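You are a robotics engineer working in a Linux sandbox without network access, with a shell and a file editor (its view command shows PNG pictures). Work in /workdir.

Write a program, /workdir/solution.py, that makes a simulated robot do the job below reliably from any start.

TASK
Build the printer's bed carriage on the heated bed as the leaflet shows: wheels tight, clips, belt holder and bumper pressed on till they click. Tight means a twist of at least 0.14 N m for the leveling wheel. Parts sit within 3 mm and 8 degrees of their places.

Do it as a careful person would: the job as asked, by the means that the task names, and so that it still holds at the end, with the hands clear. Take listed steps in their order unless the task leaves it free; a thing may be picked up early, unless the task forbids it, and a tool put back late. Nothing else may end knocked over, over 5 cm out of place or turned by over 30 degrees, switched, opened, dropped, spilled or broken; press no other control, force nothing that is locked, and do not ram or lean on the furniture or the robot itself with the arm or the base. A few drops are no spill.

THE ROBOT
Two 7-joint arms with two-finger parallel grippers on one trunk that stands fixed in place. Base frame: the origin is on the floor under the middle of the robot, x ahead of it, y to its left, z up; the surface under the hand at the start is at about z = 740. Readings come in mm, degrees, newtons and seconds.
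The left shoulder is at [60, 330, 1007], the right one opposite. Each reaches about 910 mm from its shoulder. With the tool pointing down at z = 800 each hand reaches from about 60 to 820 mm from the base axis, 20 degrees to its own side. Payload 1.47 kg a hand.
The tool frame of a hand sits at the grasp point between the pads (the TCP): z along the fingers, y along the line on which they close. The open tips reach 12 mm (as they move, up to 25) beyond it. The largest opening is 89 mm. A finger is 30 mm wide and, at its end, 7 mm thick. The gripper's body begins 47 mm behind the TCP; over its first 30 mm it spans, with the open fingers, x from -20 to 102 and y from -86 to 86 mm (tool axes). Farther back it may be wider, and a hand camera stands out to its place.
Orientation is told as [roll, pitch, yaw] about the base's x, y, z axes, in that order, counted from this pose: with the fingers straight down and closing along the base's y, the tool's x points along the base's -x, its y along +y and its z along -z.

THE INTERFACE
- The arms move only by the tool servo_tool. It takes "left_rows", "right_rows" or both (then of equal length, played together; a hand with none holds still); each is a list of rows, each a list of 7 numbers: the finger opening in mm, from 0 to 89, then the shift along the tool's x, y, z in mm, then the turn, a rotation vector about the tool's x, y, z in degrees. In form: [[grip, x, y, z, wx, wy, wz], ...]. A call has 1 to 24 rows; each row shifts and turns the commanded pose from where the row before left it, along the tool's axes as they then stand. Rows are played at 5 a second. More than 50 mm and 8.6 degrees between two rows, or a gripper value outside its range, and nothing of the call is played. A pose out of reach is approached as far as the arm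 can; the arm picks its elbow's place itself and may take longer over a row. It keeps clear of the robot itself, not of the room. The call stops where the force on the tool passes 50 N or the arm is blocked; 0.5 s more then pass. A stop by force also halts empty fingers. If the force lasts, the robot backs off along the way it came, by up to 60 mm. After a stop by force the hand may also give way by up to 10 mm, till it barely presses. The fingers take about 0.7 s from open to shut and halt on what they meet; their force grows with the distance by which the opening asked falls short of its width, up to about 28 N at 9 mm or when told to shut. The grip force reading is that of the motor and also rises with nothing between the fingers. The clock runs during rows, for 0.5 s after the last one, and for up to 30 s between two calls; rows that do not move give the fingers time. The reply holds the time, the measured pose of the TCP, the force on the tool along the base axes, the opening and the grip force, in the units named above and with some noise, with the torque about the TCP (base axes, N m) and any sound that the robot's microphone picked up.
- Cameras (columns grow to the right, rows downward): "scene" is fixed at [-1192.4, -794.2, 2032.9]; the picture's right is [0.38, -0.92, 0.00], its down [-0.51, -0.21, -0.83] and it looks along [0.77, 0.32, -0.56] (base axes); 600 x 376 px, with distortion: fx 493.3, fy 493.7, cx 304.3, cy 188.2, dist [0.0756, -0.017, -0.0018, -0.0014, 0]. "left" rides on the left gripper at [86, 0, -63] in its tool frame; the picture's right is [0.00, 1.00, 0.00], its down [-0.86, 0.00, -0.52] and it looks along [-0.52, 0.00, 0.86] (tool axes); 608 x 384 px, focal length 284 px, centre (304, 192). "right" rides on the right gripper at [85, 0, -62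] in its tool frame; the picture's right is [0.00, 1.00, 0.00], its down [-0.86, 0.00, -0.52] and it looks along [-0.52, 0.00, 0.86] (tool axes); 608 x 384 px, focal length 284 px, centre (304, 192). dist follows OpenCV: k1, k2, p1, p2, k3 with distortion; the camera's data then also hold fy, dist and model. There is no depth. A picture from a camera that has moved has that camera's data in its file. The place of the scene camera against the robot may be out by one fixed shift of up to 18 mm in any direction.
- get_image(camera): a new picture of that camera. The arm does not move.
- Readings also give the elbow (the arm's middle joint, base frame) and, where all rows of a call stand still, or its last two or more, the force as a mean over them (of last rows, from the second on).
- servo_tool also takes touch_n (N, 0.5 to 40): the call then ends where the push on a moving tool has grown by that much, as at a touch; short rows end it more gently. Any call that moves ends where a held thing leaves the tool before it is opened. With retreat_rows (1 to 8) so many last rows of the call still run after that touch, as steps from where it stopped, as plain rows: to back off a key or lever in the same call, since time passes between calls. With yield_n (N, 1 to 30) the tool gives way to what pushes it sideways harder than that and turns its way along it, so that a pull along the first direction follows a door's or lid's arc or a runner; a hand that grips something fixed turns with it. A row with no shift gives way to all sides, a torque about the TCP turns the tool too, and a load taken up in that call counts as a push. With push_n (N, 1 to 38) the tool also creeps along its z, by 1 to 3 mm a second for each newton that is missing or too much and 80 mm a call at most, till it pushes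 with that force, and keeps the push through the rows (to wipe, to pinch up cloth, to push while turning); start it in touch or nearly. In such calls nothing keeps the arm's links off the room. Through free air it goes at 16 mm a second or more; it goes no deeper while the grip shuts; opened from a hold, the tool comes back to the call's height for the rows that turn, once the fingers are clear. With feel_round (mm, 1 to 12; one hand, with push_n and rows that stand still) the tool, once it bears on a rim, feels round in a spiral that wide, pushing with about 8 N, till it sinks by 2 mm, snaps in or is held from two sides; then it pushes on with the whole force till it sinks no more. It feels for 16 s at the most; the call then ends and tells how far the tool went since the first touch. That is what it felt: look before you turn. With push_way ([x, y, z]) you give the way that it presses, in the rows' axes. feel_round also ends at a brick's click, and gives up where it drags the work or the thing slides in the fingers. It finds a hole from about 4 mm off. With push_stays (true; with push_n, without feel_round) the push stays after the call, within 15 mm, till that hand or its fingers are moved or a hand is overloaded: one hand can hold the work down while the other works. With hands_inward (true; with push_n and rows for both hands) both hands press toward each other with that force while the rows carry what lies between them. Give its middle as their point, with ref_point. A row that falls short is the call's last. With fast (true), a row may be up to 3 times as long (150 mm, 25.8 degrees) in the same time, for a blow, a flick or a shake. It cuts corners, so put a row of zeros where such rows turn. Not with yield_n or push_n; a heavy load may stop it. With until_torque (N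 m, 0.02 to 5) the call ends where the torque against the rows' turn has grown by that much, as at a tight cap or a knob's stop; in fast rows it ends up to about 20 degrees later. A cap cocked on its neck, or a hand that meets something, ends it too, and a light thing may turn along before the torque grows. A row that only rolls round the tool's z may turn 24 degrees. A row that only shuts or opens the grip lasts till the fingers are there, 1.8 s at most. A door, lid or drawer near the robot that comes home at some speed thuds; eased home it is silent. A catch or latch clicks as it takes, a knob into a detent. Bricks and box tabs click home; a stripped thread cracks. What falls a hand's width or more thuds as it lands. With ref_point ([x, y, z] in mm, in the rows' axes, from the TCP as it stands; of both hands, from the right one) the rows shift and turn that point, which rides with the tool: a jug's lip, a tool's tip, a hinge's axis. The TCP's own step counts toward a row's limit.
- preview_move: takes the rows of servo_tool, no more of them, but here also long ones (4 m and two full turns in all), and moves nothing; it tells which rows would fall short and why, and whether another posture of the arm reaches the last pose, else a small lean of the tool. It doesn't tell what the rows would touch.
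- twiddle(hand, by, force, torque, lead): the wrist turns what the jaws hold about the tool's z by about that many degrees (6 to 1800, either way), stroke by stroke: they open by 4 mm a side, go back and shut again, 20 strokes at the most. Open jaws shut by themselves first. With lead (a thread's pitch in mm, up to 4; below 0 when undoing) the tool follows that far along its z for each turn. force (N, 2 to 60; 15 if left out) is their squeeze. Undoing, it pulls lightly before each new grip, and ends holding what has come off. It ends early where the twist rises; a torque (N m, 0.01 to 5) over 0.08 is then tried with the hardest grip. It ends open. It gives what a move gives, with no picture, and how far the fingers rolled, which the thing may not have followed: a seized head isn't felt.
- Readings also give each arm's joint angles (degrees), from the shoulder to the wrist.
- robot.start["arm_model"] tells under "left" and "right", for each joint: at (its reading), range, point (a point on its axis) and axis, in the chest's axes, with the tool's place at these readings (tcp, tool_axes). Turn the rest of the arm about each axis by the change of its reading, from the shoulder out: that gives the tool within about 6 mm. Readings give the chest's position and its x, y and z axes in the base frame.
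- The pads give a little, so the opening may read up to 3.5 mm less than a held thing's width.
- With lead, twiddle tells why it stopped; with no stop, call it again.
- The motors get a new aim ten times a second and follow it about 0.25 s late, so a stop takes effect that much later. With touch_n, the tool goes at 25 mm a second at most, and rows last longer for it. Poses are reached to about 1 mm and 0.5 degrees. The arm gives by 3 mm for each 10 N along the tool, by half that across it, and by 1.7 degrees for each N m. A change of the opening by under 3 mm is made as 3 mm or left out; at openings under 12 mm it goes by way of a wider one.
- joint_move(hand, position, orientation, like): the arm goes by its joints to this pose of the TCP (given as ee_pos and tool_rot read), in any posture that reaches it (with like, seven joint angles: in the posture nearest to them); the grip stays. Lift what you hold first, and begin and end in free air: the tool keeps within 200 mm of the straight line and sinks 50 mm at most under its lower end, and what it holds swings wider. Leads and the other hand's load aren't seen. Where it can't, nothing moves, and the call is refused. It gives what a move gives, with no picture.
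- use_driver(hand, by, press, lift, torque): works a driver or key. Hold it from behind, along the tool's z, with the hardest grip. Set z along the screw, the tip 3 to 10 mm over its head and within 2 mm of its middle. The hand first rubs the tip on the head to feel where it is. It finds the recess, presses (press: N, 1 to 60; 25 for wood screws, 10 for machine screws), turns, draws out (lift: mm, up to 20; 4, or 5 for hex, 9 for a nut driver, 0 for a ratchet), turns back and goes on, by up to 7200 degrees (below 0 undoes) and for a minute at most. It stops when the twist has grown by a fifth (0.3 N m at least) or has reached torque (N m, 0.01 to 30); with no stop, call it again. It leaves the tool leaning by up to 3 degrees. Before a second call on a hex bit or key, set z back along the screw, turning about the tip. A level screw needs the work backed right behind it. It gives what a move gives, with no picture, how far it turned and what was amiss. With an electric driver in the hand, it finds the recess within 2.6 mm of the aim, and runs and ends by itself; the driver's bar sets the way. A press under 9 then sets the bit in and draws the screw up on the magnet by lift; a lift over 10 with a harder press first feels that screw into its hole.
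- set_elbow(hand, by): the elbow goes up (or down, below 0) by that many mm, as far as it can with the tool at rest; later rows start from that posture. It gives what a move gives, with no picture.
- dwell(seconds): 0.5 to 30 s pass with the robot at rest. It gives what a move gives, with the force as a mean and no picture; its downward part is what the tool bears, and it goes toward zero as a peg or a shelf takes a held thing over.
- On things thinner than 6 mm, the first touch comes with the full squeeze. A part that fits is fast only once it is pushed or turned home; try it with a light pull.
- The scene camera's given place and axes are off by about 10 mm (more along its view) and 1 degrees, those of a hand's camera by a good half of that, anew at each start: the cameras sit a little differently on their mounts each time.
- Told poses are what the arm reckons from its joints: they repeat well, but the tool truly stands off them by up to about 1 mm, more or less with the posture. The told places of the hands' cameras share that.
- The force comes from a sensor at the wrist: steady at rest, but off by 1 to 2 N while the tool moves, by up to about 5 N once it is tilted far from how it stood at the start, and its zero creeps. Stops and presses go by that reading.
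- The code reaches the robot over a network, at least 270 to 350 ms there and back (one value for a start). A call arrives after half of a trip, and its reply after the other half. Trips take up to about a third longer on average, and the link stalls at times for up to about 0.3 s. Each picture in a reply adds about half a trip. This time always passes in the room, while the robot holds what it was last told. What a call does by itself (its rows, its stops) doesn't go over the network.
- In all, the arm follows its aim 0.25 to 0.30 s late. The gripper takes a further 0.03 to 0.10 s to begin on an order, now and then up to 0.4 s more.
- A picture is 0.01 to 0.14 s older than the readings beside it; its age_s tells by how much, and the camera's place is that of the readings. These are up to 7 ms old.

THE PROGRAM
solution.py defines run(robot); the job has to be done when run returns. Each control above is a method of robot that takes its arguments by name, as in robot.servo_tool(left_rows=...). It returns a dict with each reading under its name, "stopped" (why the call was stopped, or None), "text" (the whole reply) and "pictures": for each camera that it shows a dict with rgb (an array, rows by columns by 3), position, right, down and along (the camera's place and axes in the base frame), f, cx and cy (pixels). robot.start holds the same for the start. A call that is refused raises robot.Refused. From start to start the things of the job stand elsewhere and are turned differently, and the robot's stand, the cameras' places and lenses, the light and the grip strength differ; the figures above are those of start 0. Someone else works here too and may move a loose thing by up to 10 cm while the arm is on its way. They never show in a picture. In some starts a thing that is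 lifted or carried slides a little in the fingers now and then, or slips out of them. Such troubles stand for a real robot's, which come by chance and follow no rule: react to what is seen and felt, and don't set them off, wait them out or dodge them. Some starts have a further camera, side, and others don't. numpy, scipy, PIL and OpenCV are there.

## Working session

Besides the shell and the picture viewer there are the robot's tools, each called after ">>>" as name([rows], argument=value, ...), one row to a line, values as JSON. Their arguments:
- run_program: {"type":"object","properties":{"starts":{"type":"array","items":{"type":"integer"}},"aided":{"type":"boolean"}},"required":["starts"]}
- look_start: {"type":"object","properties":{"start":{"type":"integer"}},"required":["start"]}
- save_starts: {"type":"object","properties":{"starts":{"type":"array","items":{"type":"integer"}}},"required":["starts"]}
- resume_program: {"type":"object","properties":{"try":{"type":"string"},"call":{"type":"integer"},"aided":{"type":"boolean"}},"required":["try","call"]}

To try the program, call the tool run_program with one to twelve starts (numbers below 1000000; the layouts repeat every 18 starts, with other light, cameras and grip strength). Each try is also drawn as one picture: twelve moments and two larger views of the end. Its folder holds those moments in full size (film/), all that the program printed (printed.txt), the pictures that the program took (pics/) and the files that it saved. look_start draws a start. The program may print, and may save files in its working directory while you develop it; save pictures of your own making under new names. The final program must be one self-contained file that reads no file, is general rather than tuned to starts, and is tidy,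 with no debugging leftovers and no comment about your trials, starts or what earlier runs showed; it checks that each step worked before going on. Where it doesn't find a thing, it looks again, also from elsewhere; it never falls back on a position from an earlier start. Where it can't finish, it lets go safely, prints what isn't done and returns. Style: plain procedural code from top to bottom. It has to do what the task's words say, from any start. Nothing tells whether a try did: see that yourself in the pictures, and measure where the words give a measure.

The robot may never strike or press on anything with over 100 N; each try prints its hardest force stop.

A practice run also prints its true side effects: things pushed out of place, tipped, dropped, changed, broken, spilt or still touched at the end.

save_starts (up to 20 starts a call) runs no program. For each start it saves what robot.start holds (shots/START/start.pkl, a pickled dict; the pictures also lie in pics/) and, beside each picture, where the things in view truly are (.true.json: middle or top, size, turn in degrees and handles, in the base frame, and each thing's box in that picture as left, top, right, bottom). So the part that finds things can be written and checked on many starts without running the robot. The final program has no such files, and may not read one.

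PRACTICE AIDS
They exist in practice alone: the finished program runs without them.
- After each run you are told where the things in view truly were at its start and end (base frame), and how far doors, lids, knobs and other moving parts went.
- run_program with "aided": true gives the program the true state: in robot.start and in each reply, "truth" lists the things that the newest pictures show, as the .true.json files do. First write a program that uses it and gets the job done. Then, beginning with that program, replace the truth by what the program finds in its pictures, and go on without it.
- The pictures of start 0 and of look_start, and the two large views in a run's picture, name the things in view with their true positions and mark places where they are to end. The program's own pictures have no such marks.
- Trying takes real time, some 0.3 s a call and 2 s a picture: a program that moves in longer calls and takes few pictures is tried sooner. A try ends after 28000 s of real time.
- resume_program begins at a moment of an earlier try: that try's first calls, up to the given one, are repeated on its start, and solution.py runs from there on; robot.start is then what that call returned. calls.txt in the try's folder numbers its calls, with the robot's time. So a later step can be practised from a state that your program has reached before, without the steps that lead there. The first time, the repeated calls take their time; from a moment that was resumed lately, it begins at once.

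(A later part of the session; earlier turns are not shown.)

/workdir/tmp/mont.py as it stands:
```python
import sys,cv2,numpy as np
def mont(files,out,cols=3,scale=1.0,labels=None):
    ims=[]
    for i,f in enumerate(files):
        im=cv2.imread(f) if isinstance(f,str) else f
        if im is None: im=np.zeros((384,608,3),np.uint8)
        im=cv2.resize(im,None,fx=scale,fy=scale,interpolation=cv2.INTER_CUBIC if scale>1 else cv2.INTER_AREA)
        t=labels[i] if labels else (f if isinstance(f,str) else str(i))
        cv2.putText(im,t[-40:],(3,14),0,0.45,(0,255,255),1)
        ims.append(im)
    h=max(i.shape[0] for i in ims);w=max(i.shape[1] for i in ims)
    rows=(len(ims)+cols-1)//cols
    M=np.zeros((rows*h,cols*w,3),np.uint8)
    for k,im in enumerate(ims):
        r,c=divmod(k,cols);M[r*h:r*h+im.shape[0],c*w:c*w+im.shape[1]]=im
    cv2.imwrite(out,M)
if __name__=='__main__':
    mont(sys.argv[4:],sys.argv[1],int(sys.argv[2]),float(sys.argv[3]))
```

View /workdir/tmp/a.png

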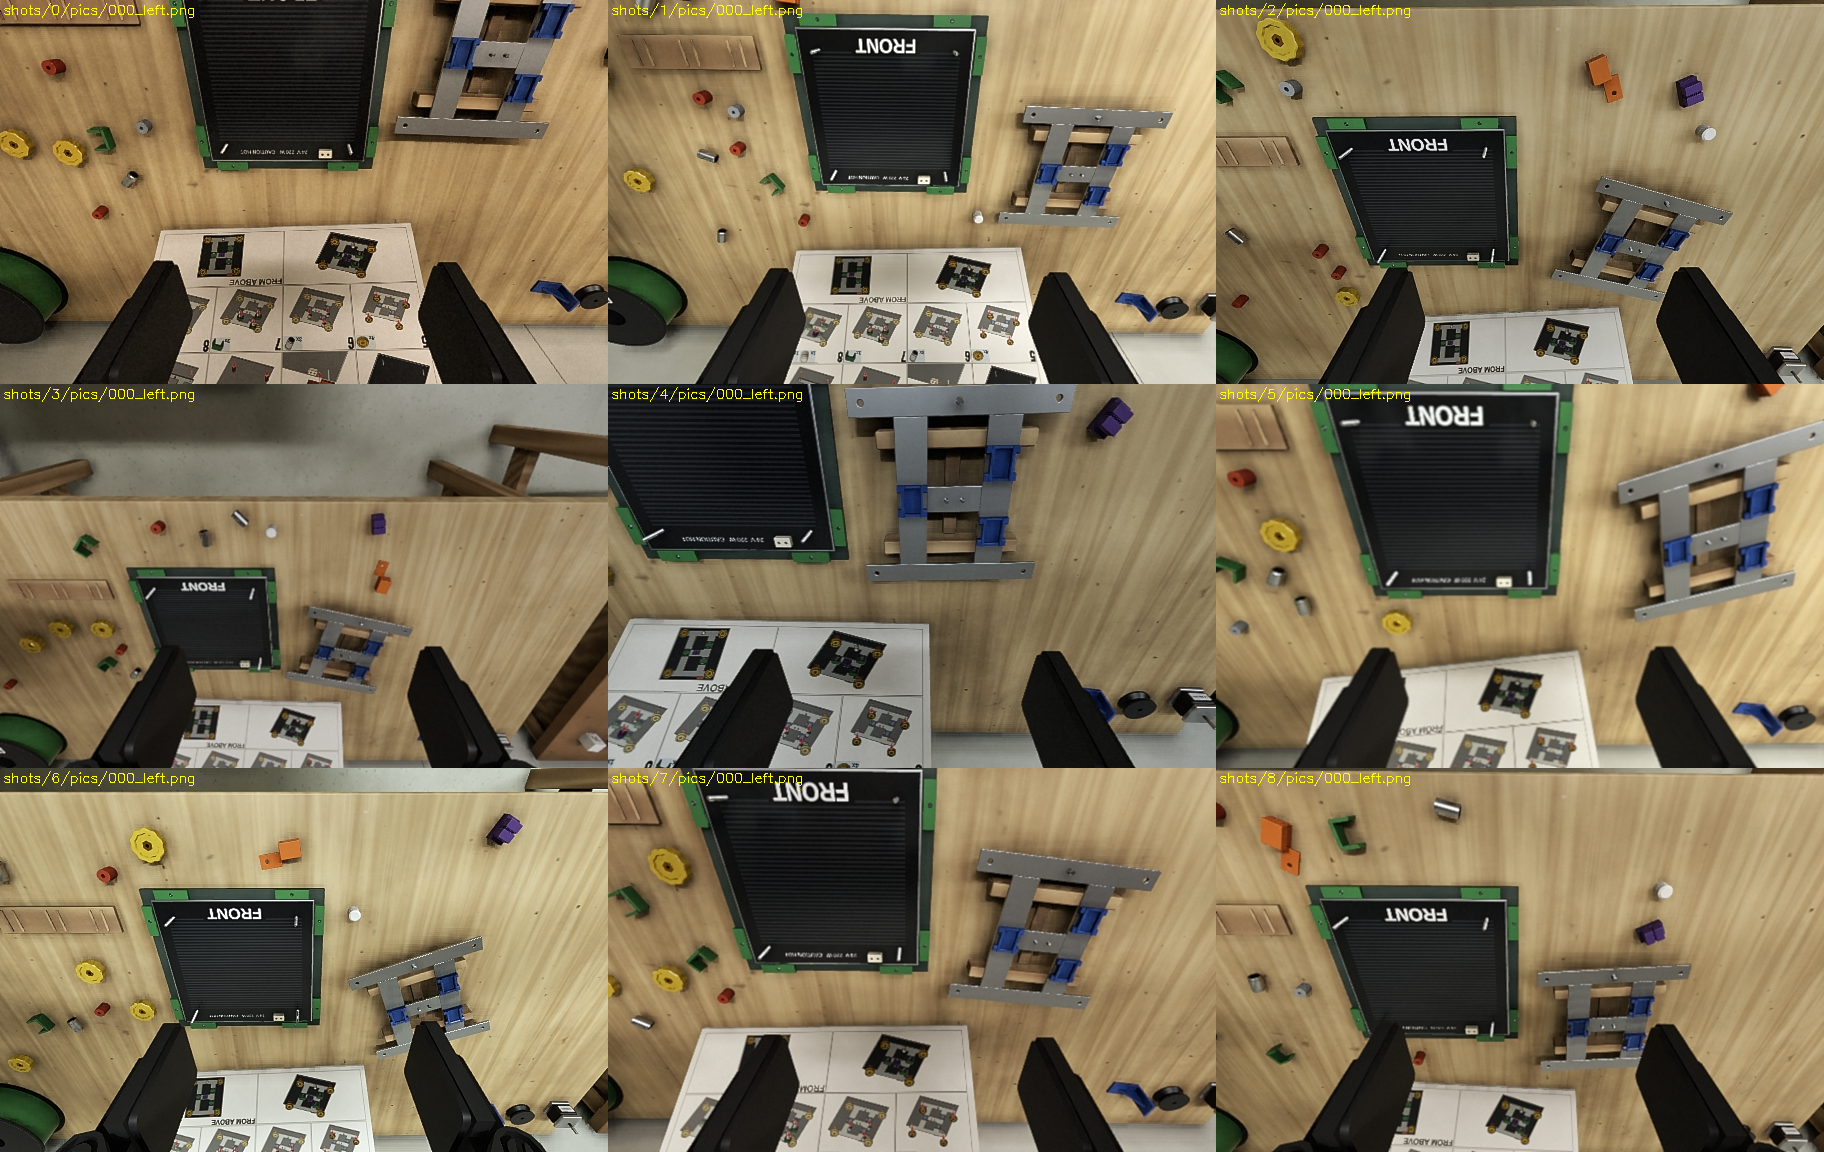

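View /workdir/tmp/c.png

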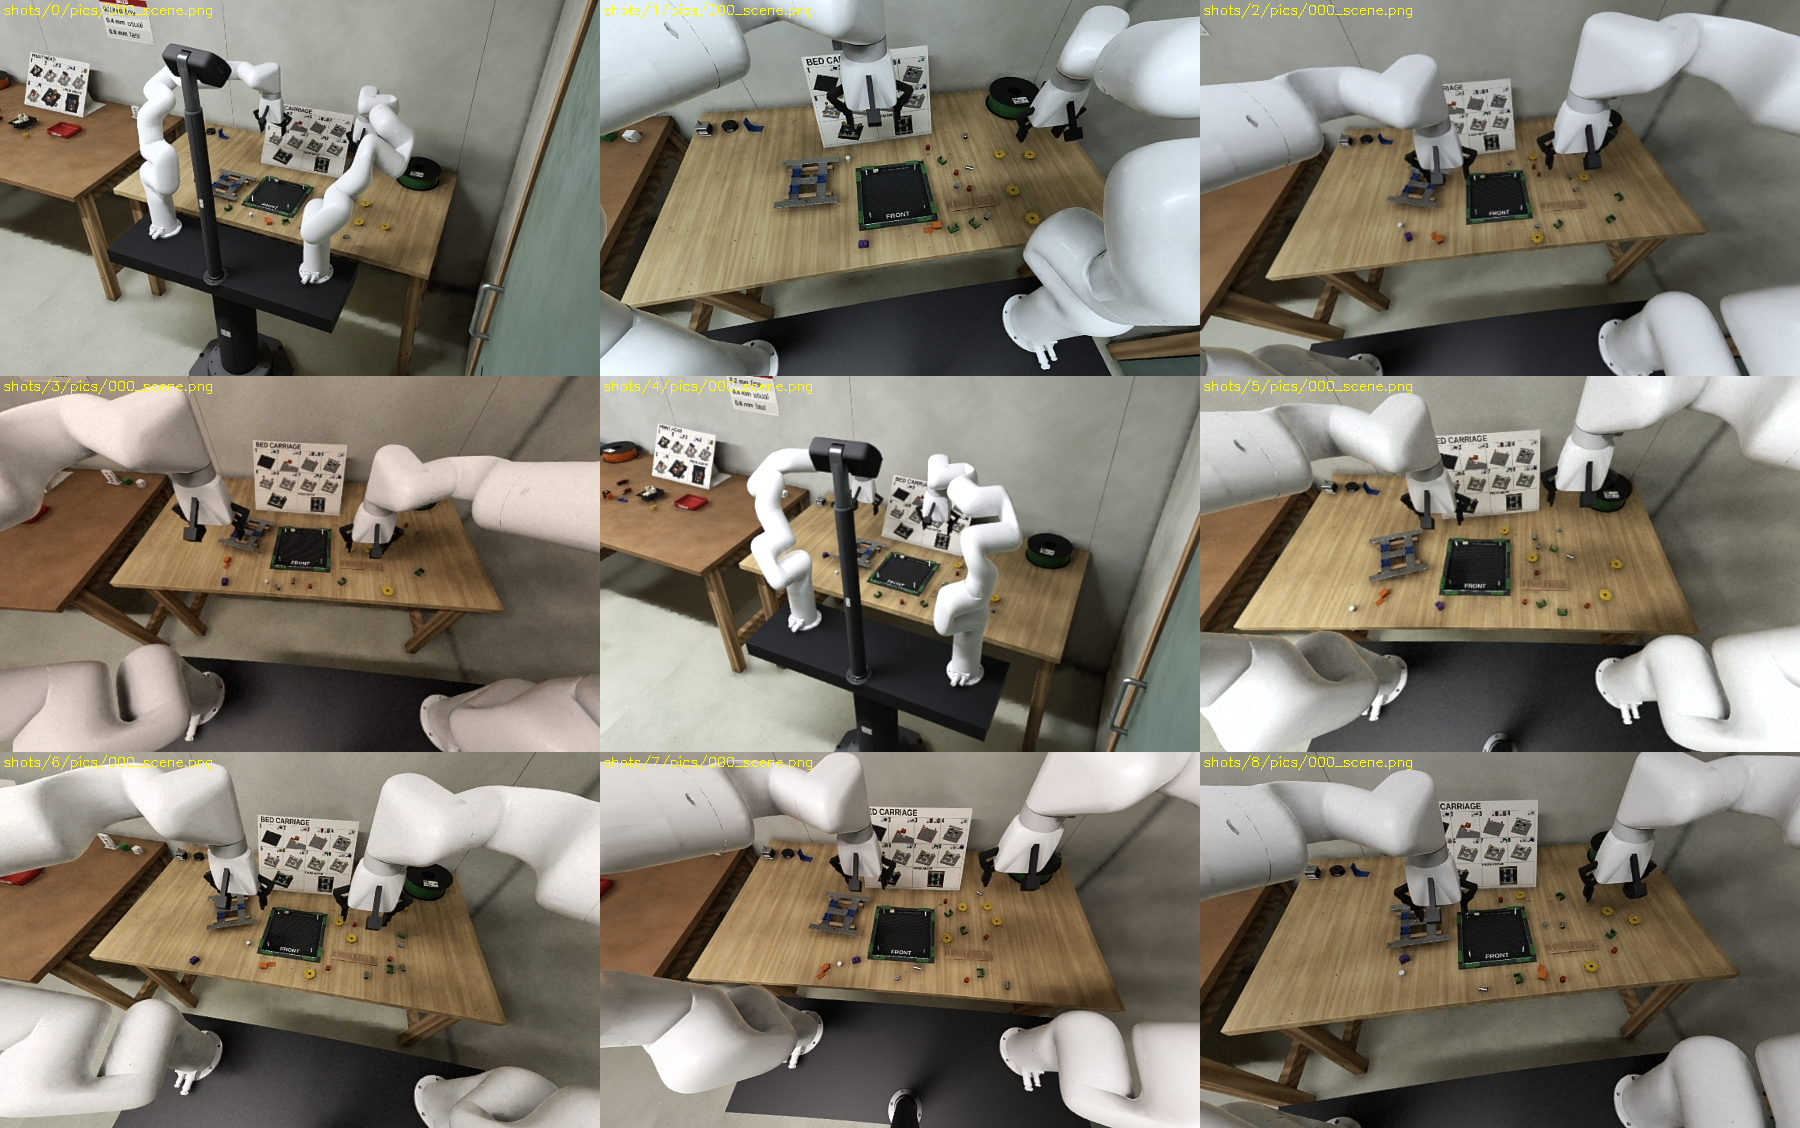

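```bash
cd /workdir; cat > tmp/tab.py <<'E'
import json,glob,collections
D=collections.defaultdict(list)
for s in range(18):
    t=json.load(open(f'shots/{s}/pics/000_scene.true.json'))['things']
    print(s,len(t),end='; ')
    for th in t:
        D[th['name']].append((s,th))
print()
for n,l in D.items():
    print('==',n,len(l),set(tuple(t['size']) for s,t in l), set(k for s,t in l for k in t))
    print('  '.join(f"{s}:({t['centre'][0]:.0f},{t['centre'][1]:.0f},{t['centre'][2]:.0f} y{t['yaw']:.0f} t{t['tilt']})" for s,t in l))
E
python3 tmp/tab.py
```

```text
0 16; 1 16; 2 16; 3 16; 4 16; 5 16; 6 16; 7 16; 8 16; 9 16; 10 16; 11 16; 12 16; 13 16; 14 16; 15 16; 16 16; 17 16; 
== terminal cover 18 {(54.0, 30.0, 16.0)} {'size', 'name', 'box', 'centre', 'yaw', 'tilt', 'foot_top_z'}
0:(263,-34,748 y-152 t0)  1:(344,-149,748 y-96 t0)  2:(428,174,748 y-157 t0)  3:(533,405,748 y-12 t0)  4:(384,299,748 y-115 t0)  5:(306,411,748 y-39 t0)  6:(375,216,748 y99 t0)  7:(257,321,748 y-41 t0)  8:(427,-181,748 y155 t0)  9:(529,616,748 y-63 t0)  10:(458,425,748 y-125 t0)  11:(414,259,748 y-120 t0)  12:(322,248,748 y74 t0)  13:(359,342,748 y89 t0)  14:(660,391,748 y-3 t0)  15:(422,98,748 y82 t0)  16:(320,186,748 y164 t0)  17:(405,-105,748 y-150 t0)
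== short spacer 18 {(16.0, 16.0, 15.0)} {'size', 'name', 'box', 'centre', 'yaw', 'tilt', 'foot_top_z'}
0:(501,-194,747 y-107 t0)  1:(485,-263,747 y-151 t0)  2:(433,-181,747 y-42 t0)  3:(762,-407,747 y150 t0)  4:(402,-331,747 y-23 t0)  5:(617,-231,747 y-125 t0)  6:(548,-274,747 y-148 t0)  7:(250,56,747 y-83 t0)  8:(617,-232,747 y119 t0)  9:(656,-61,747 y53 t0)  10:(310,-32,747 y176 t0)  11:(409,-267,747 y139 t0)  12:(639,-319,747 y-10 t0)  13:(456,-413,747 y-122 t0)  14:(682,-433,747 y-37 t0)  15:(585,-273,747 y-55 t0)  16:(353,-55,747 y-119 t0)  17:(689,-244,747 y-56 t0)
== tall spacer 53 {(16.0, 16.0, 18.0)} {'size', 'name', 'box', 'centre', 'yaw', 'tilt', 'foot_top_z'}
0:(427,-281,749 y-71 t0)  0:(644,-305,749 y82 t0)  1:(673,-203,749 y-178 t0)  1:(467,-302,749 y-14 t0)  1:(540,-277,749 y-144 t0)  2:(727,-226,749 y102 t0)  2:(679,-238,749 y18 t0)  2:(800,-430,749 y-149 t0)  3:(444,52,749 y-143 t0)  3:(808,-366,749 y98 t0)  3:(702,-89,749 y-14 t0)  4:(474,-233,749 y-97 t0)  4:(572,-119,749 y-141 t0)  4:(301,23,749 y97 t0)  5:(284,-284,749 y-116 t0)  5:(409,-121,749 y-174 t0)  5:(294,-74,749 y-125 t0)  6:(622,-93,749 y177 t0)  6:(477,-229,749 y55 t0)  6:(397,-5,749 y-115 t0)  7:(441,-270,749 y133 t0)  7:(262,-186,749 y-131 t0)  7:(608,-118,749 y-155 t0)  8:(477,-428,749 y-93 t0)  8:(392,-236,749 y-104 t0)  8:(757,-91,749 y130 t0)  9:(515,-41,749 y88 t0)  9:(814,-1,749 y29 t0)  9:(482,112,749 y-136 t0)  10:(425,-427,749 y-100 t0)  10:(518,-390,749 y-111 t0)  10:(326,-219,749 y-178 t0)  11:(801,-167,749 y-163 t0)  11:(566,-126,749 y-123 t0)  11:(389,-99,749 y5 t0)  12:(359,-111,749 y-44 t0)  12:(466,-142,749 y30 t0)  12:(285,-55,749 y-111 t0)  13:(545,-404,749 y49 t0)  13:(362,-413,749 y-85 t0)  13:(758,-427,749 y7 t0)  14:(717,-157,749 y-125 t0)  14:(621,-322,749 y-72 t0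)  14:(510,-350,749 y90 t0)  15:(727,-248,749 y-167 t0)  15:(751,-113,749 y146 t0)  15:(651,-165,749 y-3 t0)  16:(387,-347,749 y-166 t0)  16:(541,-267,749 y147 t0)  16:(772,-195,749 y-88 t0)  17:(575,-245,749 y-88 t0)  17:(393,-245,749 y91 t0)  17:(738,-457,749 y-98 t0)
== carriage plate 18 {(194.0, 192.0, 12.0)} {'size', 'name', 'box', 'centre', 'yaw', 'tilt', 'foot_top_z'}
0:(410,240,770 y-92 t0)  1:(567,226,770 y-92 t0)  2:(658,246,770 y-107 t0)  3:(696,352,770 y-105 t0)  4:(533,343,770 y-88 t0)  5:(474,394,770 y-72 t0)  6:(604,437,770 y-68 t0)  7:(505,307,770 y-96 t0)  8:(661,202,770 y-86 t0)  9:(660,410,770 y-97 t0)  10:(524,183,770 y-95 t0)  11:(663,317,770 y-60 t0)  12:(507,347,770 y-98 t0)  13:(526,259,770 y-104 t0)  14:(648,233,770 y-87 t0)  15:(645,226,770 y-91 t0)  16:(548,322,770 y-99 t0)  17:(621,233,770 y-96 t0)
== linear bearing 53 {(15.0, 24.0, 15.0)} {'size', 'name', 'box', 'centre', 'yaw', 'tilt', 'foot_top_z'}
0:(285,-374,747 y37 t0)  0:(584,-239,747 y-135 t0)  1:(357,-329,747 y46 t0)  1:(713,-360,747 y-109 t0)  1:(554,-328,747 y-23 t0)  2:(768,-124,747 y63 t0)  2:(650,-360,747 y-67 t0)  2:(581,-372,747 y-160 t0)  3:(430,177,747 y-49 t0)  3:(773,-83,747 y49 t0)  3:(463,120,747 y-86 t0)  4:(550,-196,747 y79 t0)  4:(484,-96,747 y52 t0)  4:(627,-184,747 y-123 t0)  5:(485,-256,747 y-31 t0)  5:(579,-124,747 y-94 t0)  5:(532,-141,747 y-128 t0)  6:(393,-143,747 y-94 t0)  6:(447,-273,747 y103 t0)  6:(658,-154,747 y104 t0)  7:(254,-322,747 y80 t0)  7:(294,-13,747 y171 t0)  7:(664,-268,747 y144 t0)  8:(388,2,747 y-14 t0)  8:(605,-292,747 y-100 t0)  8:(713,-425,747 y-1 t0)  9:(484,236,747 y-9 t0)  9:(638,-140,747 y-84 t0)  9:(667,-19,747 y69 t0)  10:(471,-308,747 y-12 t0)  10:(587,-340,747 y151 t0)  10:(599,-227,747 y-98 t0)  11:(577,-173,747 y99 t0)  11:(432,-316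,747 y172 t0)  11:(668,-290,747 y40 t0)  12:(625,-216,747 y11 t0)  12:(503,-122,747 y-158 t0)  12:(474,-281,747 y36 t0)  13:(314,-116,747 y91 t0)  13:(294,-27,747 y114 t0)  13:(596,-295,747 y-66 t0)  14:(622,-433,747 y92 t0)  14:(675,-491,747 y-22 t0)  14:(674,-309,747 y151 t0)  15:(477,-380,747 y79 t0)  15:(730,-160,747 y-93 t0)  15:(410,-382,747 y-125 t0)  16:(566,-222,747 y148 t0)  16:(617,-139,747 y5 t0)  16:(679,-146,747 y57 t0)  17:(432,-396,747 y-33 t0)  17:(693,-304,747 y96 t0)  17:(737,-98,747 y78 t0)
== leveling wheel 72 {(39.0, 39.0, 14.0)} {'size', 'name', 'box', 'centre', 'yaw', 'tilt', 'foot_top_z'}
0:(539,-310,747 y106 t0)  0:(392,-393,747 y126 t0)  0:(527,-381,747 y21 t0)  0:(405,-501,747 y-169 t0)  1:(577,-560,747 y-148 t0)  1:(437,-442,747 y-40 t0)  1:(598,-454,747 y27 t0)  1:(327,-459,747 y11 t0)  2:(385,-171,747 y-89 t0)  2:(703,-501,747 y141 t0)  2:(642,-421,747 y122 t0)  2:(789,-231,747 y136 t0)  3:(445,-236,747 y53 t0)  3:(647,-106,747 y110 t0)  3:(648,-184,747 y39 t0)  3:(688,-259,747 y-53 t0)  4:(633,-101,747 y-89 t0)  4:(491,-172,747 y129 t0)  4:(475,-315,747 y22 t0)  4:(336,-238,747 y142 t0)  5:(475,-108,747 y-126 t0)  5:(608,-1,747 y-172 t0)  5:(324,-351,747 y89 t0)  5:(451,-419,747 y-130 t0)  6:(363,57,747 y86 t0)  6:(625,-26,747 y-176 t0)  6:(547,-83,747 y120 t0)  6:(756,-297,747 y-106 t0)  7:(424,-120,747 y42 t0)  7:(591,-291,747 y-22 t0)  7:(579,-188,747 y97 t0)  7:(516,-318,747 y19 t0)  8:(772,-168,747 y115 t0)  8:(595,-543,747 y-107 t0)  8:(426,-334,747 y89 t0)  8:(649,-466,747 y75 t0)  9:(770,-168,747 y152 t0)  9:(792,87,747 y-74 t0)  9:(521,-309,747 y-73 t0)  9:(720,-340,747 y-89 t0)  10:(347,-462,747 y0 t0)  10:(516,-259,747 y88 t0)  10:(675,-483,747 y-12 t0)  10:(617,-280,747 y150 t0)  11:(430,-411,747 y-146 t0)  11:(685,-173,747 y-70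 t0)  11:(772,-445,747 y37 t0)  11:(699,-386,747 y-75 t0)  12:(696,-298,747 y-121 t0)  12:(533,-417,747 y-82 t0)  12:(646,-111,747 y36 t0)  12:(553,-213,747 y-117 t0)  13:(652,-44,747 y-114 t0)  13:(644,-158,747 y142 t0)  13:(479,-524,747 y168 t0)  13:(534,-271,747 y63 t0)  14:(798,40,747 y-126 t0)  14:(538,-469,747 y-117 t0)  14:(819,-261,747 y170 t0)  14:(859,-409,747 y-98 t0)  15:(752,-338,747 y-118 t0)  15:(635,-488,747 y-129 t0)  15:(672,-277,747 y14 t0)  15:(418,-441,747 y120 t0)  16:(602,-472,747 y-33 t0)  16:(348,-210,747 y-21 t0)  16:(508,-138,747 y54 t0)  16:(561,-365,747 y32 t0)  17:(768,-27,747 y-54 t0)  17:(775,-227,747 y-79 t0)  17:(516,-510,747 y67 t0)  17:(667,-453,747 y-91 t0)
== bearing clip 54 {(30.0, 16.0, 22.0)} {'size', 'name', 'box', 'centre', 'yaw', 'tilt', 'foot_top_z'}
0:(270,158,748 y-13 t90)  0:(279,-108,748 y129 t90)  0:(519,-257,748 y-179 t90)  1:(331,-212,748 y-75 t90)  1:(602,-240,748 y-150 t90)  1:(338,-281,748 y-151 t90)  2:(432,-451,748 y117 t90)  2:(431,-258,748 y-54 t90)  2:(526,-523,748 y12 t90)  3:(476,-70,748 y-43 t90)  3:(745,-133,748 y-57 t90)  3:(543,-371,748 y135 t90)  4:(317,271,748 y-19 t90)  4:(328,-63,748 y-121 t90)  4:(304,134,748 y-13 t90)  5:(521,-196,748 y-117 t90)  5:(288,-131,748 y-66 t90)  5:(261,-198,748 y-93 t90)  6:(434,-228,748 y-4 t90)  6:(600,-281,748 y-109 t90)  6:(653,-211,748 y-161 t90)  7:(546,-131,748 y-51 t90)  7:(466,-188,748 y-159 t90)  7:(292,-235,748 y2 t90)  8:(545,-443,748 y-57 t90)  8:(750,-321,748 y26 t90)  8:(411,-105,748 y8 t90)  9:(455,-239,748 y-42 t90)  9:(458,-3,748 y72 t90)  9:(837,-300,748 y-132 t90)  10:(315,-75,748 y-94 t90)  10:(349,-307,748 y-84 t90)  10:(579,-435,748 y7 t90)  11:(415,135,748 y169 t90)  11:(447,-188,748 y44 t90)  11:(606,-288,748 y-62 t90)  12:(300,-141,748 y-132 t90)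  12:(454,-358,748 y-105 t90)  12:(612,-170,748 y101 t90)  13:(501,-209,748 y-148 t90)  13:(306,-213,748 y-115 t90)  13:(511,-357,748 y122 t90)  14:(478,-222,748 y-171 t90)  14:(720,-259,748 y115 t90)  14:(472,-120,748 y-139 t90)  15:(587,-319,748 y-136 t90)  15:(597,-159,748 y80 t90)  15:(426,-154,748 y179 t90)  16:(294,27,748 y-12 t90)  16:(334,-153,748 y81 t90)  16:(493,-298,748 y-100 t90)  17:(411,97,748 y167 t90)  17:(433,-298,748 y-15 t90)  17:(421,-188,748 y-158 t90)
== end bumper 1 {(16.0, 16.0, 18.0)} {'size', 'name', 'box', 'centre', 'yaw', 'tilt', 'foot_top_z'}
0:(264,46,749 y84 t0)
== heated bed 1 {(220.0, 220.0, 32.0)} {'size', 'name', 'box', 'centre', 'yaw', 'tilt', 'foot_top_z'}
0:(442,0,761 y-90 t0)
```

```bash
cd /workdir; cat > tmp/geo.py <<'E'
import json,numpy as np,cv2
def load(png):
    d=json.load(open(png[:-4]+'.json'))
    for k in ('position','right','down','along'): d[k]=np.array(d[k],float)
    d['rgb']=cv2.imread(png)[:,:,::-1].copy()
    return d
def ray(p,u,v):
    d=p['along']+p['right']*(u-p['cx'])/p['f']+p['down']*(v-p['cy'])/p['f']
    return d/np.linalg.norm(d)
def onz(p,u,v,z):
    d=ray(p,u,v); return p['position']+d*(z-p['position'][2])/d[2]
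def proj(p,X):
    d=np.asarray(X,float)-p['position']; w=d@p['along']
    return np.stack([p['cx']+p['f']*(d@p['right'])/w,p['cy']+p['f']*(d@p['down'])/w],-1)
def tri(obs):
    A=np.zeros((3,3));b=np.zeros(3)
    for p,u,v in obs:
        d=ray(p,u,v);M=np.eye(3)-np.outer(d,d);A+=M;b+=M@p['position']
    return np.linalg.solve(A,b)
E
cd tmp; python3 -c "
from geo import *
p=load('../shots/0/pics/000_left.png')
print(onz(p,160,232,740),onz(p,411,224,740))
for u,v in [(222,150),(350,149),(326,153)]: print(onz(p,u,v,760))
"; cat ../shots/*/pics/000_left.json | head -c 3000
```

```text
[ 687.77921807 -222.48924878  740.        ] [670.19257304 207.62848259 740.        ]
[527.51097827 -87.10060641 760.        ]
[525.82113627  88.88949571 760.        ]
[531.78804779  56.15958922 760.        ]
{"position": [374.9, 24.8, 1124.8], "right": [-0.0019, 1.0, 0.0016], "down": [0.8564, 0.0008, 0.5164], "along": [0.5164, 0.0024, -0.8564], "f": 284.2, "cx": 304.0, "cy": 192.0, "age_s": 0.037}{"position": [375.3, -11.1, 1146.9], "right": [0.0004, 1.0, 0.0014], "down": [0.8558, -0.0011, 0.5172], "along": [0.5172, 0.001, -0.8558], "f": 284.2, "cx": 304.0, "cy": 192.0, "age_s": 0.04}{"position": [325.0, 212.8, 1092.4], "right": [0.0011, 1.0, 0.0007], "down": [0.8551, -0.0014, 0.5186], "along": [0.5186, 0.0, -0.8551], "f": 284.2, "cx": 304.0, "cy": 192.0, "age_s": 0.023}{"position": [346.5, 161.8, 1085.7], "right": [0.001, 1.0, 0.0008], "down": [0.8556, -0.0012, 0.5176], "along": [0.5176, 0.0001, -0.8556], "f": 284.2, "cx": 304.0, "cy": 192.0, "age_s": 0.038}{"position": [360.9, 201.3, 1052.3], "right": [-0.0003, 1.0, 0.0005], "down": [0.8557, 0.0, 0.5175], "along": [0.5175, 0.0005, -0.8557], "f": 284.2, "cx": 304.0, "cy": 192.0, "age_s": 0.041}{"position": [352.4, 148.6, 1060.0], "right": [0.0007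, 1.0, -0.001], "down": [0.8561, 0.0001, 0.5168], "along": [0.5168, -0.0012, -0.8561], "f": 284.2, "cx": 304.0, "cy": 192.0, "age_s": 0.042}{"position": [397.3, 92.4, 1149.8], "right": [0.0007, 1.0, 0.0005], "down": [0.8564, -0.0009, 0.5163], "along": [0.5163, 0.0002, -0.8564], "f": 284.2, "cx": 304.0, "cy": 192.0, "age_s": 0.113}{"position": [300.1, 63.9, 1125.4], "right": [0.002, 1.0, -0.0024], "down": [0.8543, -0.0005, 0.5197], "along": [0.5197, -0.0032, -0.8543], "f": 284.2, "cx": 304.0, "cy": 192.0, "age_s": 0.041}{"position": [354.9, 144.2, 1092.9], "right": [0.0003, 1.0, 0.0004], "down": [0.8562, -0.0005, 0.5165], "along": [0.5165, 0.0002, -0.8562], "f": 284.2, "cx": 304.0, "cy": 192.0, "age_s": 0.041}{"position": [303.1, 44.3, 1150.7], "right": [-0.0008, 1.0, -0.0014], "down": [0.8544, 0.0014, 0.5196], "along": [0.5196, -0.0008, -0.8544], "f": 284.2, "cx": 304.0, "cy": 192.0, "age_s": 0.026}{"position": [367.8, 87.5, 1088.7], "right": [0.0005, 1.0, 0.0], "down": [0.8558, -0.0004, 0.5173], "along": [0.5173, -0.0003, -0.8558], "f": 284.2, "cx": 304.0, "cy": 192.0, "age_s": 0.044}{"position": [287.7, 271.3, 1150.8], "right": [-0.0029, 1.0, -0.0007], "down": [0.855, 0.0029, 0.5185], "along": [0.5185, 0.001, -0.8551], "f": 284.2, "cx": 304.0, "cy": 192.0, "age_s": 0.035}{"position": [450.3, 300.8, 1058.1], "right": [-0.0008, 1.0, 0.0013], "down": [0.8544, 0.0, 0.5196], "along": [0.5196, 0.0016, -0.8544], "f": 284.2, "cx": 304.0, "cy": 192.0, "age_s": 0.046}{"position": [343.2, 172.2, 1066.8], "right": [0.0004, 1.0, -0.0026], "down": [0.8565, 0.001, 0.5162], "along": [0.5162, -0.0024, -0.8565], "f": 284.2, "cx": 304.0, "cy": 192.0, "age_s": 0.032}{"position": [308.1, 242.5, 1111.7], "right": [-0.0008, 1.0, 0.0013], "down": [0.8559, -0.0, 0.5172], "along": [0.5172, 0.0015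, -0.8559], "f": 284.2, "cx": 304.0, "cy": 192.0, "age_s": 0.019}{"position": [350.5, 150.4, 1073.9], "right": [0.0009, 1.0, -0.0002], "down": [0.8557, -0.0007, 0.5176], "along": [0.5176, -
```

```bash
cd /workdir; cat > tmp/base.py <<'E'
import numpy as np, cv2
from scipy.spatial.transform import Rotation as Rot
R0=np.diag([-1.,1,-1])
S={}
def rpy(r,p,y): return Rot.from_euler('xyz',[r,p,y],degrees=True).as_matrix()@R0
def init(robot):
    S['robot']=robot; S['r']=robot.start
    for h in ('left','right'):
        S[h]=[np.array(robot.start[h+'_ee_pos'],float),rpy(*robot.start[h+'_tool_rot']),robot.start[h+'_width']]
        if S[h][2]>88: S[h][2]=89
def meas(h): r=S['r']; return np.array(r[h+'_ee_pos'],float),rpy(*r[h+'_tool_rot'])
def rows_to(h,p,R=None,g=None,step=45,ang=8,frm=None):
    p0,Ra,g0=frm or S[h]
    R=Ra if R is None else R; g=g0 if g is None else g
    p=np.array(p,float)
    rv=Rot.from_matrix(Ra.T@R).as_rotvec(degrees=True)
    n=max(1,int(np.ceil(max(np.linalg.norm(p-p0)/step,np.linalg.norm(rv)/ang))))
    rows=[];Rc=Ra
    for i in range(n):
        rows.append([float(g)]+list(map(float,Rc.T@(p-p0)/n))+list(map(float,rv/n)))
        Rc=Rc@Rot.from_rotvec(rv/n,degrees=True).as_matrix()
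    return rows,[p,R,g]
def go(h,p,R=None,g=None,step=45,ang=8,show=False,**kw):
    rows,end=rows_to(h,p,R,g,step,ang)
    for i in range(0,len(rows),24):
        r=S['r']=S['robot'].servo_tool(**{h+'_rows':rows[i:i+24]},**kw)
        if r['stopped']: break
    S[h]=end
    pm,Rm=meas(h)
    if r['stopped'] or np.linalg.norm(pm-end[0])>5: S[h]=[pm,Rm,end[2]]
    print(h,'to',np.round(end[0],1),'at',pm,r[h+'_tool_rot'],'F',r[h+'_wrist_force'],'w',r[h+'_width'],r[h+'_gripper_force'],'stop',r['stopped'],'t',r['clock'],list(r['pictures']))
    if show: print(r['text'])
    return r
def pic(h):
    r=S['robot'].get_image(camera=h); return r
E
cat tmp/base.py > solution.py; cat >> solution.py <<'E'
def run(robot):
    init(robot)
    print([m for m in dir(robot) if not m.startswith('_')])
    go('right',[400,-450,1000],show=True)
    r=pic('right'); print(r.keys(), r['text'])
    go('left',[500,0,1000],rpy(0,-30,0),show=True); pic('left')
    for z,x in ((1000,660),(900,630),(820,600)):
        for y in (130,0,-130):
            go('left',[x,y,z],rpy(0,-40,0)); pic('left')
    go('left',[450,0,1000],rpy(0,0,0))
E
```

```text
(no output)
```

>>> run_program(starts=[0], aided=true)

```text
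start 0: the program ran to its end; ended at 33 s after 23 calls; force stops 0; side effects: none; picture: runs/003_start0/film.png
truly, at the start (base frame, mm): terminal cover middle [263.0, -34.0, 748.0], turned -152.0 degrees; short spacer middle [501.0, -194.0, 747.0], turned -107.0 degrees; tall spacer middle [427.0, -281.0, 749.0], turned -71.0 degrees; tall spacer middle [644.0, -305.0, 749.0], turned 82.0 degrees; carriage plate middle [410.0, 240.0, 770.0], turned -92.0 degrees; linear bearing middle [285.0, -374.0, 747.0], turned 37.0 degrees; linear bearing middle [584.0, -239.0, 747.0], turned -135.0 degrees; leveling wheel middle [539.0, -310.0, 747.0], turned 106.0 degrees; leveling wheel middle [392.0, -393.0, 747.0], turned 126.0 degrees; leveling wheel middle [527.0, -381.0, 747.0], turned 21.0 degrees; leveling wheel middle [405.0, -501.0, 747.0], turned -169.0 degrees; bearing clip middle [270.0, 158.0, 748.0], turned -13.0 degrees; bearing clip middle [279.0, -108.0, 748.0], turned 129.0 degrees; bearing clip middle [519.0, -257.0, 748.0], turned -179.0 degrees; end bumper middle [264.0, 46.0, 749.0], turned 84.0 degrees; heated bed middle [442.0, 0.0, 761.0], turned -90.0 degrees
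truly, at the end (base frame, mm): terminal cover middle [263.0, -34.0, 748.0], turned -152.0 degrees; short spacer middle [501.0, -194.0, 747.0], turned -107.0 degrees; tall spacer middle [427.0, -281.0, 749.0], turned -71.0 degrees; tall spacer middle [644.0, -305.0, 749.0], turned 82.0 degrees; tall spacer middle [308.0, -241.0, 749.0], turned -38.0 degrees; carriage plate middle [410.0, 240.0, 770.0], turned -92.0 degrees; linear bearing middle [285.0, -374.0, 747.0], turned 37.0 degrees; linear bearing middle [275.0, -180.0, 747.0], turned -79.0 degrees; linear bearing middle [584.0, -239.0, 747.0], turned -135.0 degrees; leveling wheel middle [539.0, -310.0, 747.0], turned 106.0 degrees; leveling wheel middle [392.0, -393.0, 747.0], turned 126.0 degrees; leveling wheel middle [527.0, -381.0, 747.0], turned 21.0 degrees; leveling wheel middle [405.0, -501.0, 747.0], turned -169.0 degrees; bearing clip middle [270.0, 158.0, 748.0], turned -13.0 degrees; bearing clip middle [519.0, -257.0, 748.0], turned -179.0 degrees; end bumper middle [264.0, 46.0, 749.0], turned 84.0 degrees
2]
right_width: 88.7
right_gripper_force: 0.1
right_joint angles: [59.7, -54.9, -56.6, 130.3, -43.2, 88.0, -159.8]
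right_elbow: [-15.0, -544.9, 1199.0]
right joints allow a turn about the tool's z of: [360.0, -40.0]
chest position: [-0.2, 0.0, 1006.9]
chest axes: [[1.0, -0.0001, 0.0], [0.0001, 1.0, -0.0001], [0.0, 0.0001, 1.0]]
dict_keys(['stopped', 'text', 'taken', 'truth', 'pictures']) taken
left to [ 500.    0. 1000.] at [ 4.998e+02 -5.000e-01  9.995e+02] [0.0, -29.8, 0.0] F [0.2, 1.0, 0.1] w 88.7 0.0 stop None t 4.1 []
clock: 4.1
left_ee_pos: [499.8, -0.5, 999.5]
left_tool_rot: [0.0, -29.8, 0.0]
left_wrist_force: [0.2, 1.0, 0.1]
left_torque: [-0.15, 0.05, -0.06]
left_width: 88.7
left_gripper_force: 0.0
left_joint angles: [27.2, 0.3, 15.4, 119.6, -30.6, 41.5, -117.5]
left_elbow: [99.9, 294.2, 1300.0]
right_ee_pos: [399.6, -449.5, 999.4]
right_tool_rot: [0.0, -0.1, -0.1]
right_wrist_force: [-0.1, 0.2, -0.1]
right_torque: [-0.03, -0.02, 0.0]
right_width: 88.7
right_gripper_force: 0.1
right_joint angles: [60.0, -54.6, -56.8, 130.0, -43.1, 88.2, -159.8]
right_elbow: [-13.0, -543.9, 1200.1]
left joints allow a turn about the tool's z of: [50.0, -290.0]
chest position: [-0.3, 0.0, 1006.9]
chest axes: [[1.0, 0.0, 0.0001], [0.0, 1.0, -0.0001], [-0.0001, 0.0001, 1.0]]
left to [ 660.  130. 1000.] at [ 659.1  128.9 1000.5] [0.1, -39.9, 0.1] F [0.1, 0.4, 0.3] w 88.7 0.0 stop None t 7.4 []
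left to [ 660.    0. 1000.] at [ 6.6030e+02 -2.0000e-01  1.0002e+03] [0.2, -39.8, 0.3] F [0.7, 0.5, -0.3] w 88.7 0.0 stop None t 9.4 []
left to [ 660. -130. 1000.] at [ 660.4 -128.9 1000.9] [0.1, -39.8, 0.1] F [0.0, 0.5, -0.3] w 88.7 0.1 stop None t 12.3 []
left to [630. 130. 900.] at [630.2 129.7 899.7] [0.0, -40.0, 0.1] F [-0.1, 0.3, 0.1] w 88.7 0.1 stop None t 16.1 []
left to [630.   0. 900.] at [630.4   1.  899.3] [0.0, -40.0, 0.1] F [0.4, 0.2, 0.3] w 88.7 0.0 stop None t 19.0 []
left to [ 630. -130.  900.] at [ 630.  -129.1  899.3] [-0.1, -39.9, 0.1] F [0.0, 0.4, 0.2] w 88.7 0.2 stop None t 21.9 []
left to [600. 130. 820.] at [599.9 129.9 820.4] [-0.3, -40.1, 0.1] F [0.3, -0.2, 0.1] w 88.7 0.0 stop None t 24.7 []
left to [600.   0. 820.] at [599.4   0.  819.8] [0.0, -39.9, 0.0] F [0.0, 0.4, 0.0] w 88.7 0.2 stop None t 27.0 []
left to [ 600. -130.  820.] at [ 599.9 -128.9  819.9] [0.0, -39.9, 0.1] F [-0.2, 0.4, -0.2] w 88.7 0.0 stop None t 29.2 []
left to [ 450.    0. 1000.] at [4.506e+02 1.000e-01 9.991e+02] [0.0, -0.1, -0.2] F [-0.1, 0.4, 0.4] w 88.7 0.1 stop None t 32.6 []
```

```bash
cd /workdir; ls runs/003_start0 runs/003_start0/pics; head -30 runs/003_start0/printed.txt; cat runs/003_start0/calls.txt | head; python3 - <<'E'
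import cv2,glob,sys
sys.path.insert(0,'tmp')
from mont import mont
fs=sorted(glob.glob('runs/003_start0/pics/*left.png'))[1:]
mont([cv2.imread(f)[::-1,::-1].copy() for f in fs],'tmp/a.png',3,1,fs)
E
```

```text
runs/003_start0:
calls.txt
film
film.png
pics
printed.txt
solution.py

runs/003_start0/pics:
000_left.json
000_left.png
000_right.json
000_right.png
000_scene.json
000_scene.png
002_right.json
002_right.png
004_left.json
004_left.png
007_left.json
007_left.png
009_left.json
009_left.png
011_left.json
011_left.png
014_left.json
014_left.png
017_left.json
017_left.png
019_left.json
019_left.png
022_left.json
022_left.png
024_left.json
024_left.png
026_left.json
026_left.png
['Refused', 'start']
right to [ 400. -450. 1000.] at [ 399.2 -449.4  999.6] [0.0, -0.3, 0.0] F [-1.2, 0.1, -0.2] w 88.7 0.1 stop None t 1.8 []
clock: 1.8
left_ee_pos: [462.1, 24.7, 1061.6]
left_tool_rot: [-0.1, 0.0, 0.0]
left_wrist_force: [-0.3, 0.2, -0.4]
left_torque: [-0.02, -0.04, 0.01]
left_width: 88.7
left_gripper_force: 0.1
left_joint angles: [24.7, 5.1, 13.2, 95.5, -1.1, 79.5, -142.0]
left_elbow: [125.1, 287.1, 1293.9]
right_ee_pos: [399.2, -449.4, 999.6]
right_tool_rot: [0.0, -0.3, 0.0]
right_wrist_force: [-1.2, 0.1, -0.2]
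right_torque: [0.0, -0.18, 0.02]
right_width: 88.7
right_gripper_force: 0.1
right_joint angles: [59.7, -54.9, -56.6, 130.3, -43.2, 88.0, -159.8]
right_elbow: [-15.0, -544.9, 1199.0]
right joints allow a turn about the tool's z of: [360.0, -40.0]
chest position: [-0.2, 0.0, 1006.9]
chest axes: [[1.0, -0.0001, 0.0], [0.0001, 1.0, -0.0001], [0.0, 0.0001, 1.0]]
dict_keys(['stopped', 'text', 'taken', 'truth', 'pictures']) taken
left to [ 500.    0. 1000.] at [ 4.998e+02 -5.000e-01  9.995e+02] [0.0, -29.8, 0.0] F [0.2, 1.0, 0.1] w 88.7 0.0 stop None t 4.1 []
clock: 4.1
left_ee_pos: [499.8, -0.5, 999.5]
left_tool_rot: [0.0, -29.8, 0.0]
left_wrist_force: [0.2, 1.0, 0.1]
left_torque: [-0.15, 0.05, -0.06]
left_width: 88.7
1 1.8 s servo_tool
2 2.2 s get_image
3 4.1 s servo_tool
4 4.5 s get_image
5 7.4 s servo_tool
6 7.7 s get_image
7 9.4 s servo_tool
8 9.7 s get_image
9 12.3 s servo_tool
10 12.7 s get_image
```

View /workdir/tmp/a.png

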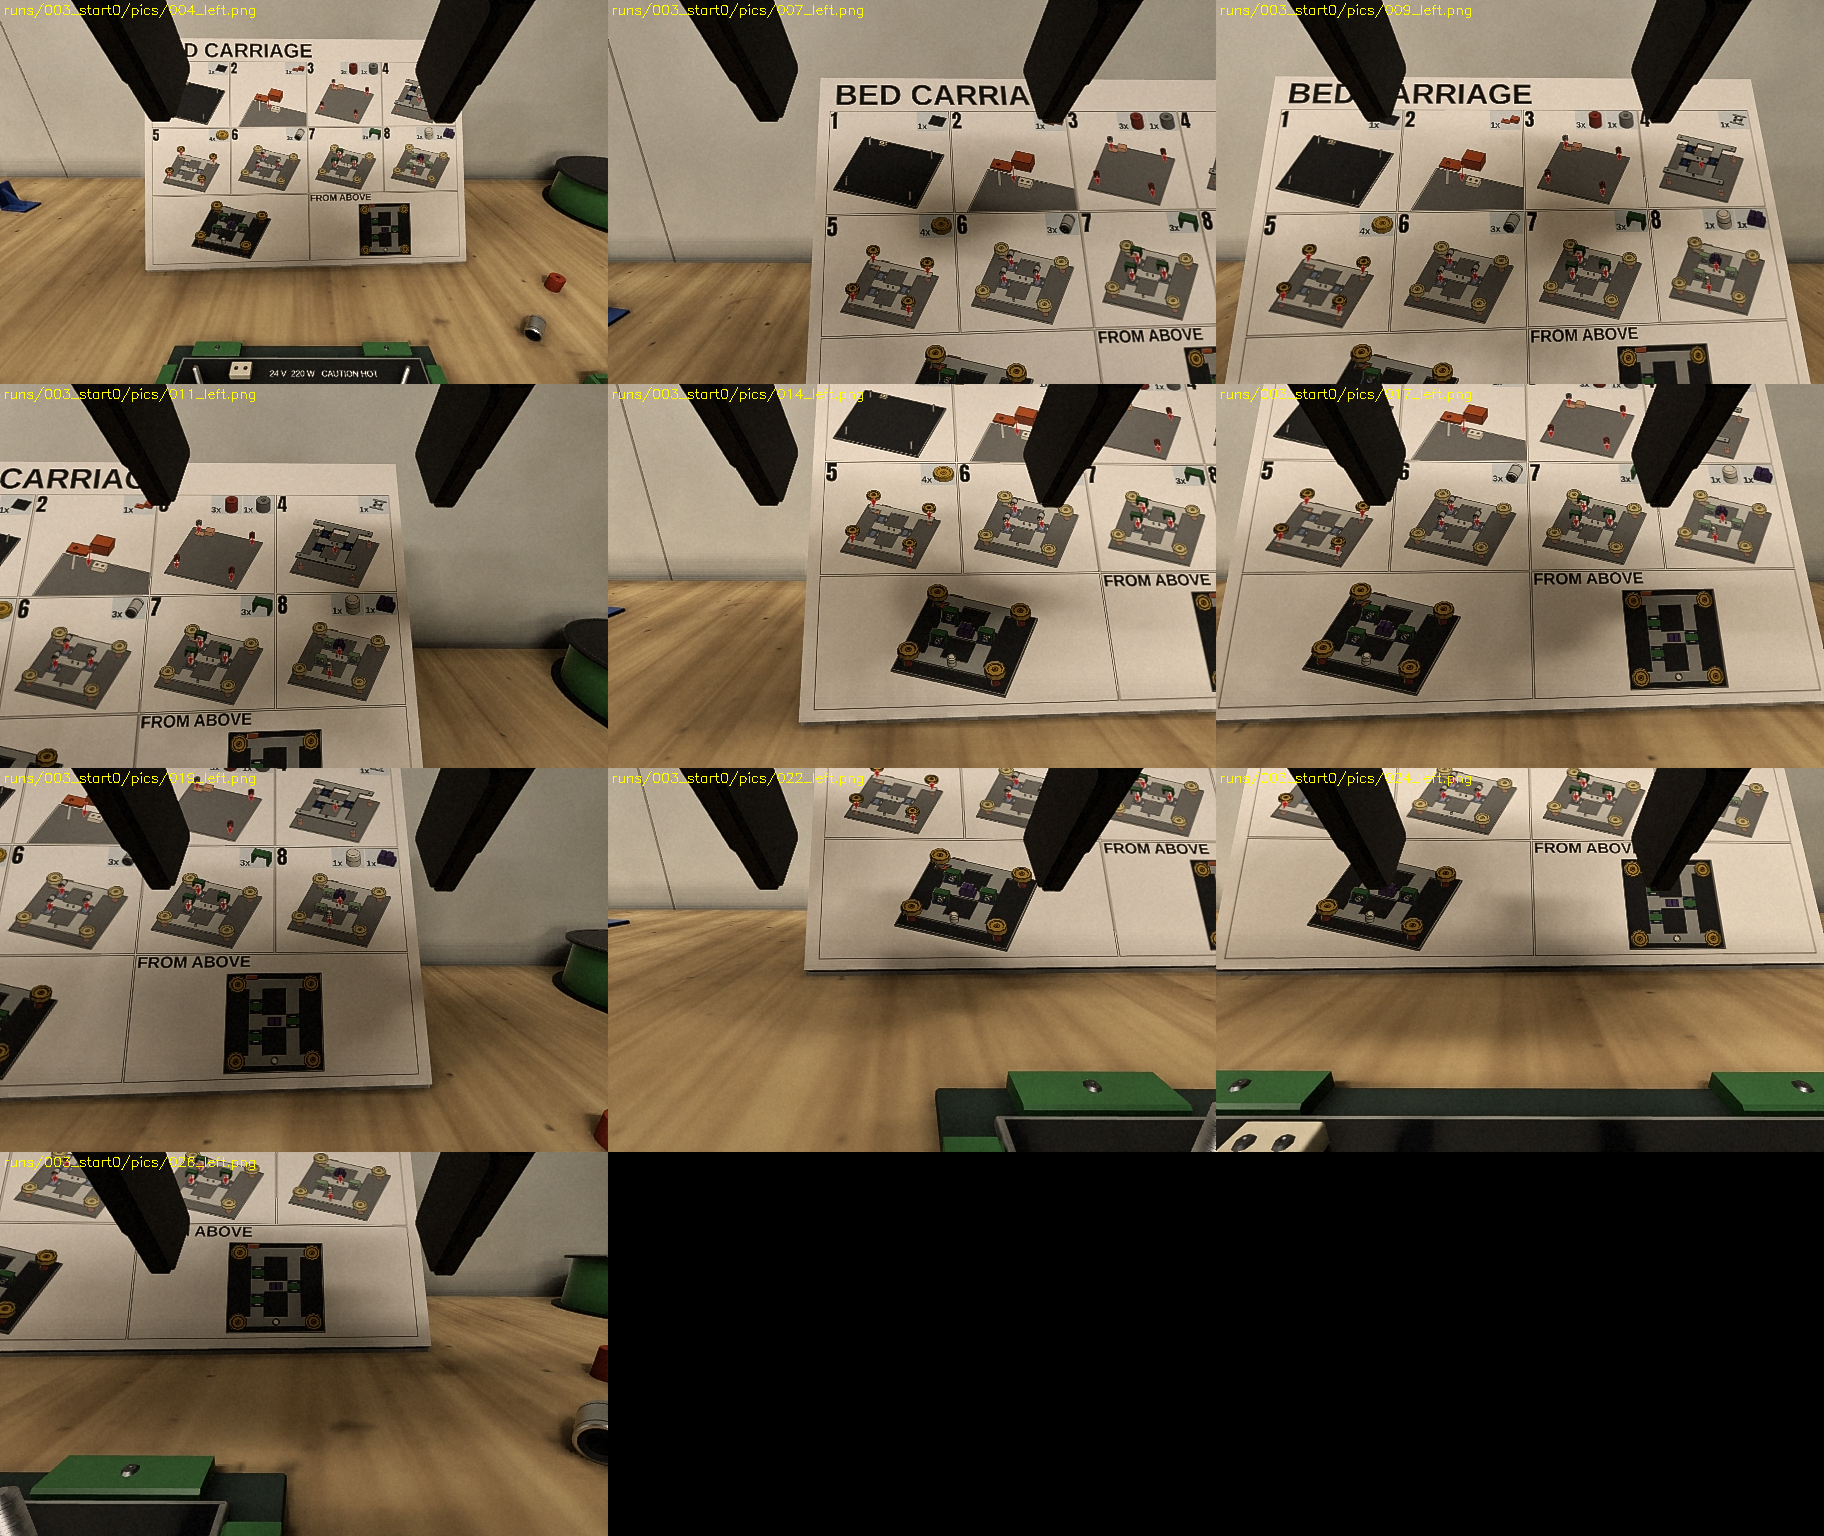

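```bash
cd /workdir; cat tmp/base.py > solution.py; cat >> solution.py <<'E'
CAM=np.array([86,0,-63.]); AL=np.array([-0.5176,0,0.8556])
def view(h,T,d,R,back=0):
    p=np.array(T,float)-R@(CAM+AL*d)
    go(h,p,R); pic(h)
def run(robot):
    init(robot)
    go('right',[400,-500,1000])
    go('left',[500,0,1000],rpy(0,-30,0))
    for z,x in ((1010,715),(940,690),(860,660)):
        for y in (140,45,-50,-145):
            go('left',[x,y,z],rpy(0,-35,0)); pic('left')
    go('left',[450,0,950],rpy(0,0,0))
    # bed and plate
    for T in ([530,70,750],[530,-87,750],[356,-87,750],[356,87,750]):
        view('left',T,130,rpy(0,15,0))
    view('left',[410,240,770],260,rpy(0,31,0))
    view('left',[410,240,770],170,rpy(0,31,0))
    view('left',[410,240,770],140,rpy(0,0,0))
    view('left',[340,240,770],140,rpy(0,0,0))
    view('left',[410,240,770],160,rpy(0,-20,0))
    view('left',[410,240,770],150,rpy(0,0,-80))
    go('left',[400,200,900],rpy(0,0,0))
    for T in ([270,158,748],[264,46,749],[263,-34,748]):
        view('left',T,130,rpy(0,15,0))
    go('left',[400,300,1000],rpy(0,0,0))
    for T in ([519,-257,748],[584,-239,747],[539,-310,747],[427,-281,749],[501,-194,747],[360,-270,742]):
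        view('right',T,125,rpy(0,15,0))
    view('right',[360,-270,742],300,rpy(0,20,0))
    go('right',[400,-500,1000],rpy(0,0,0))
    pic('scene')
E
```

```text
(no output)
```

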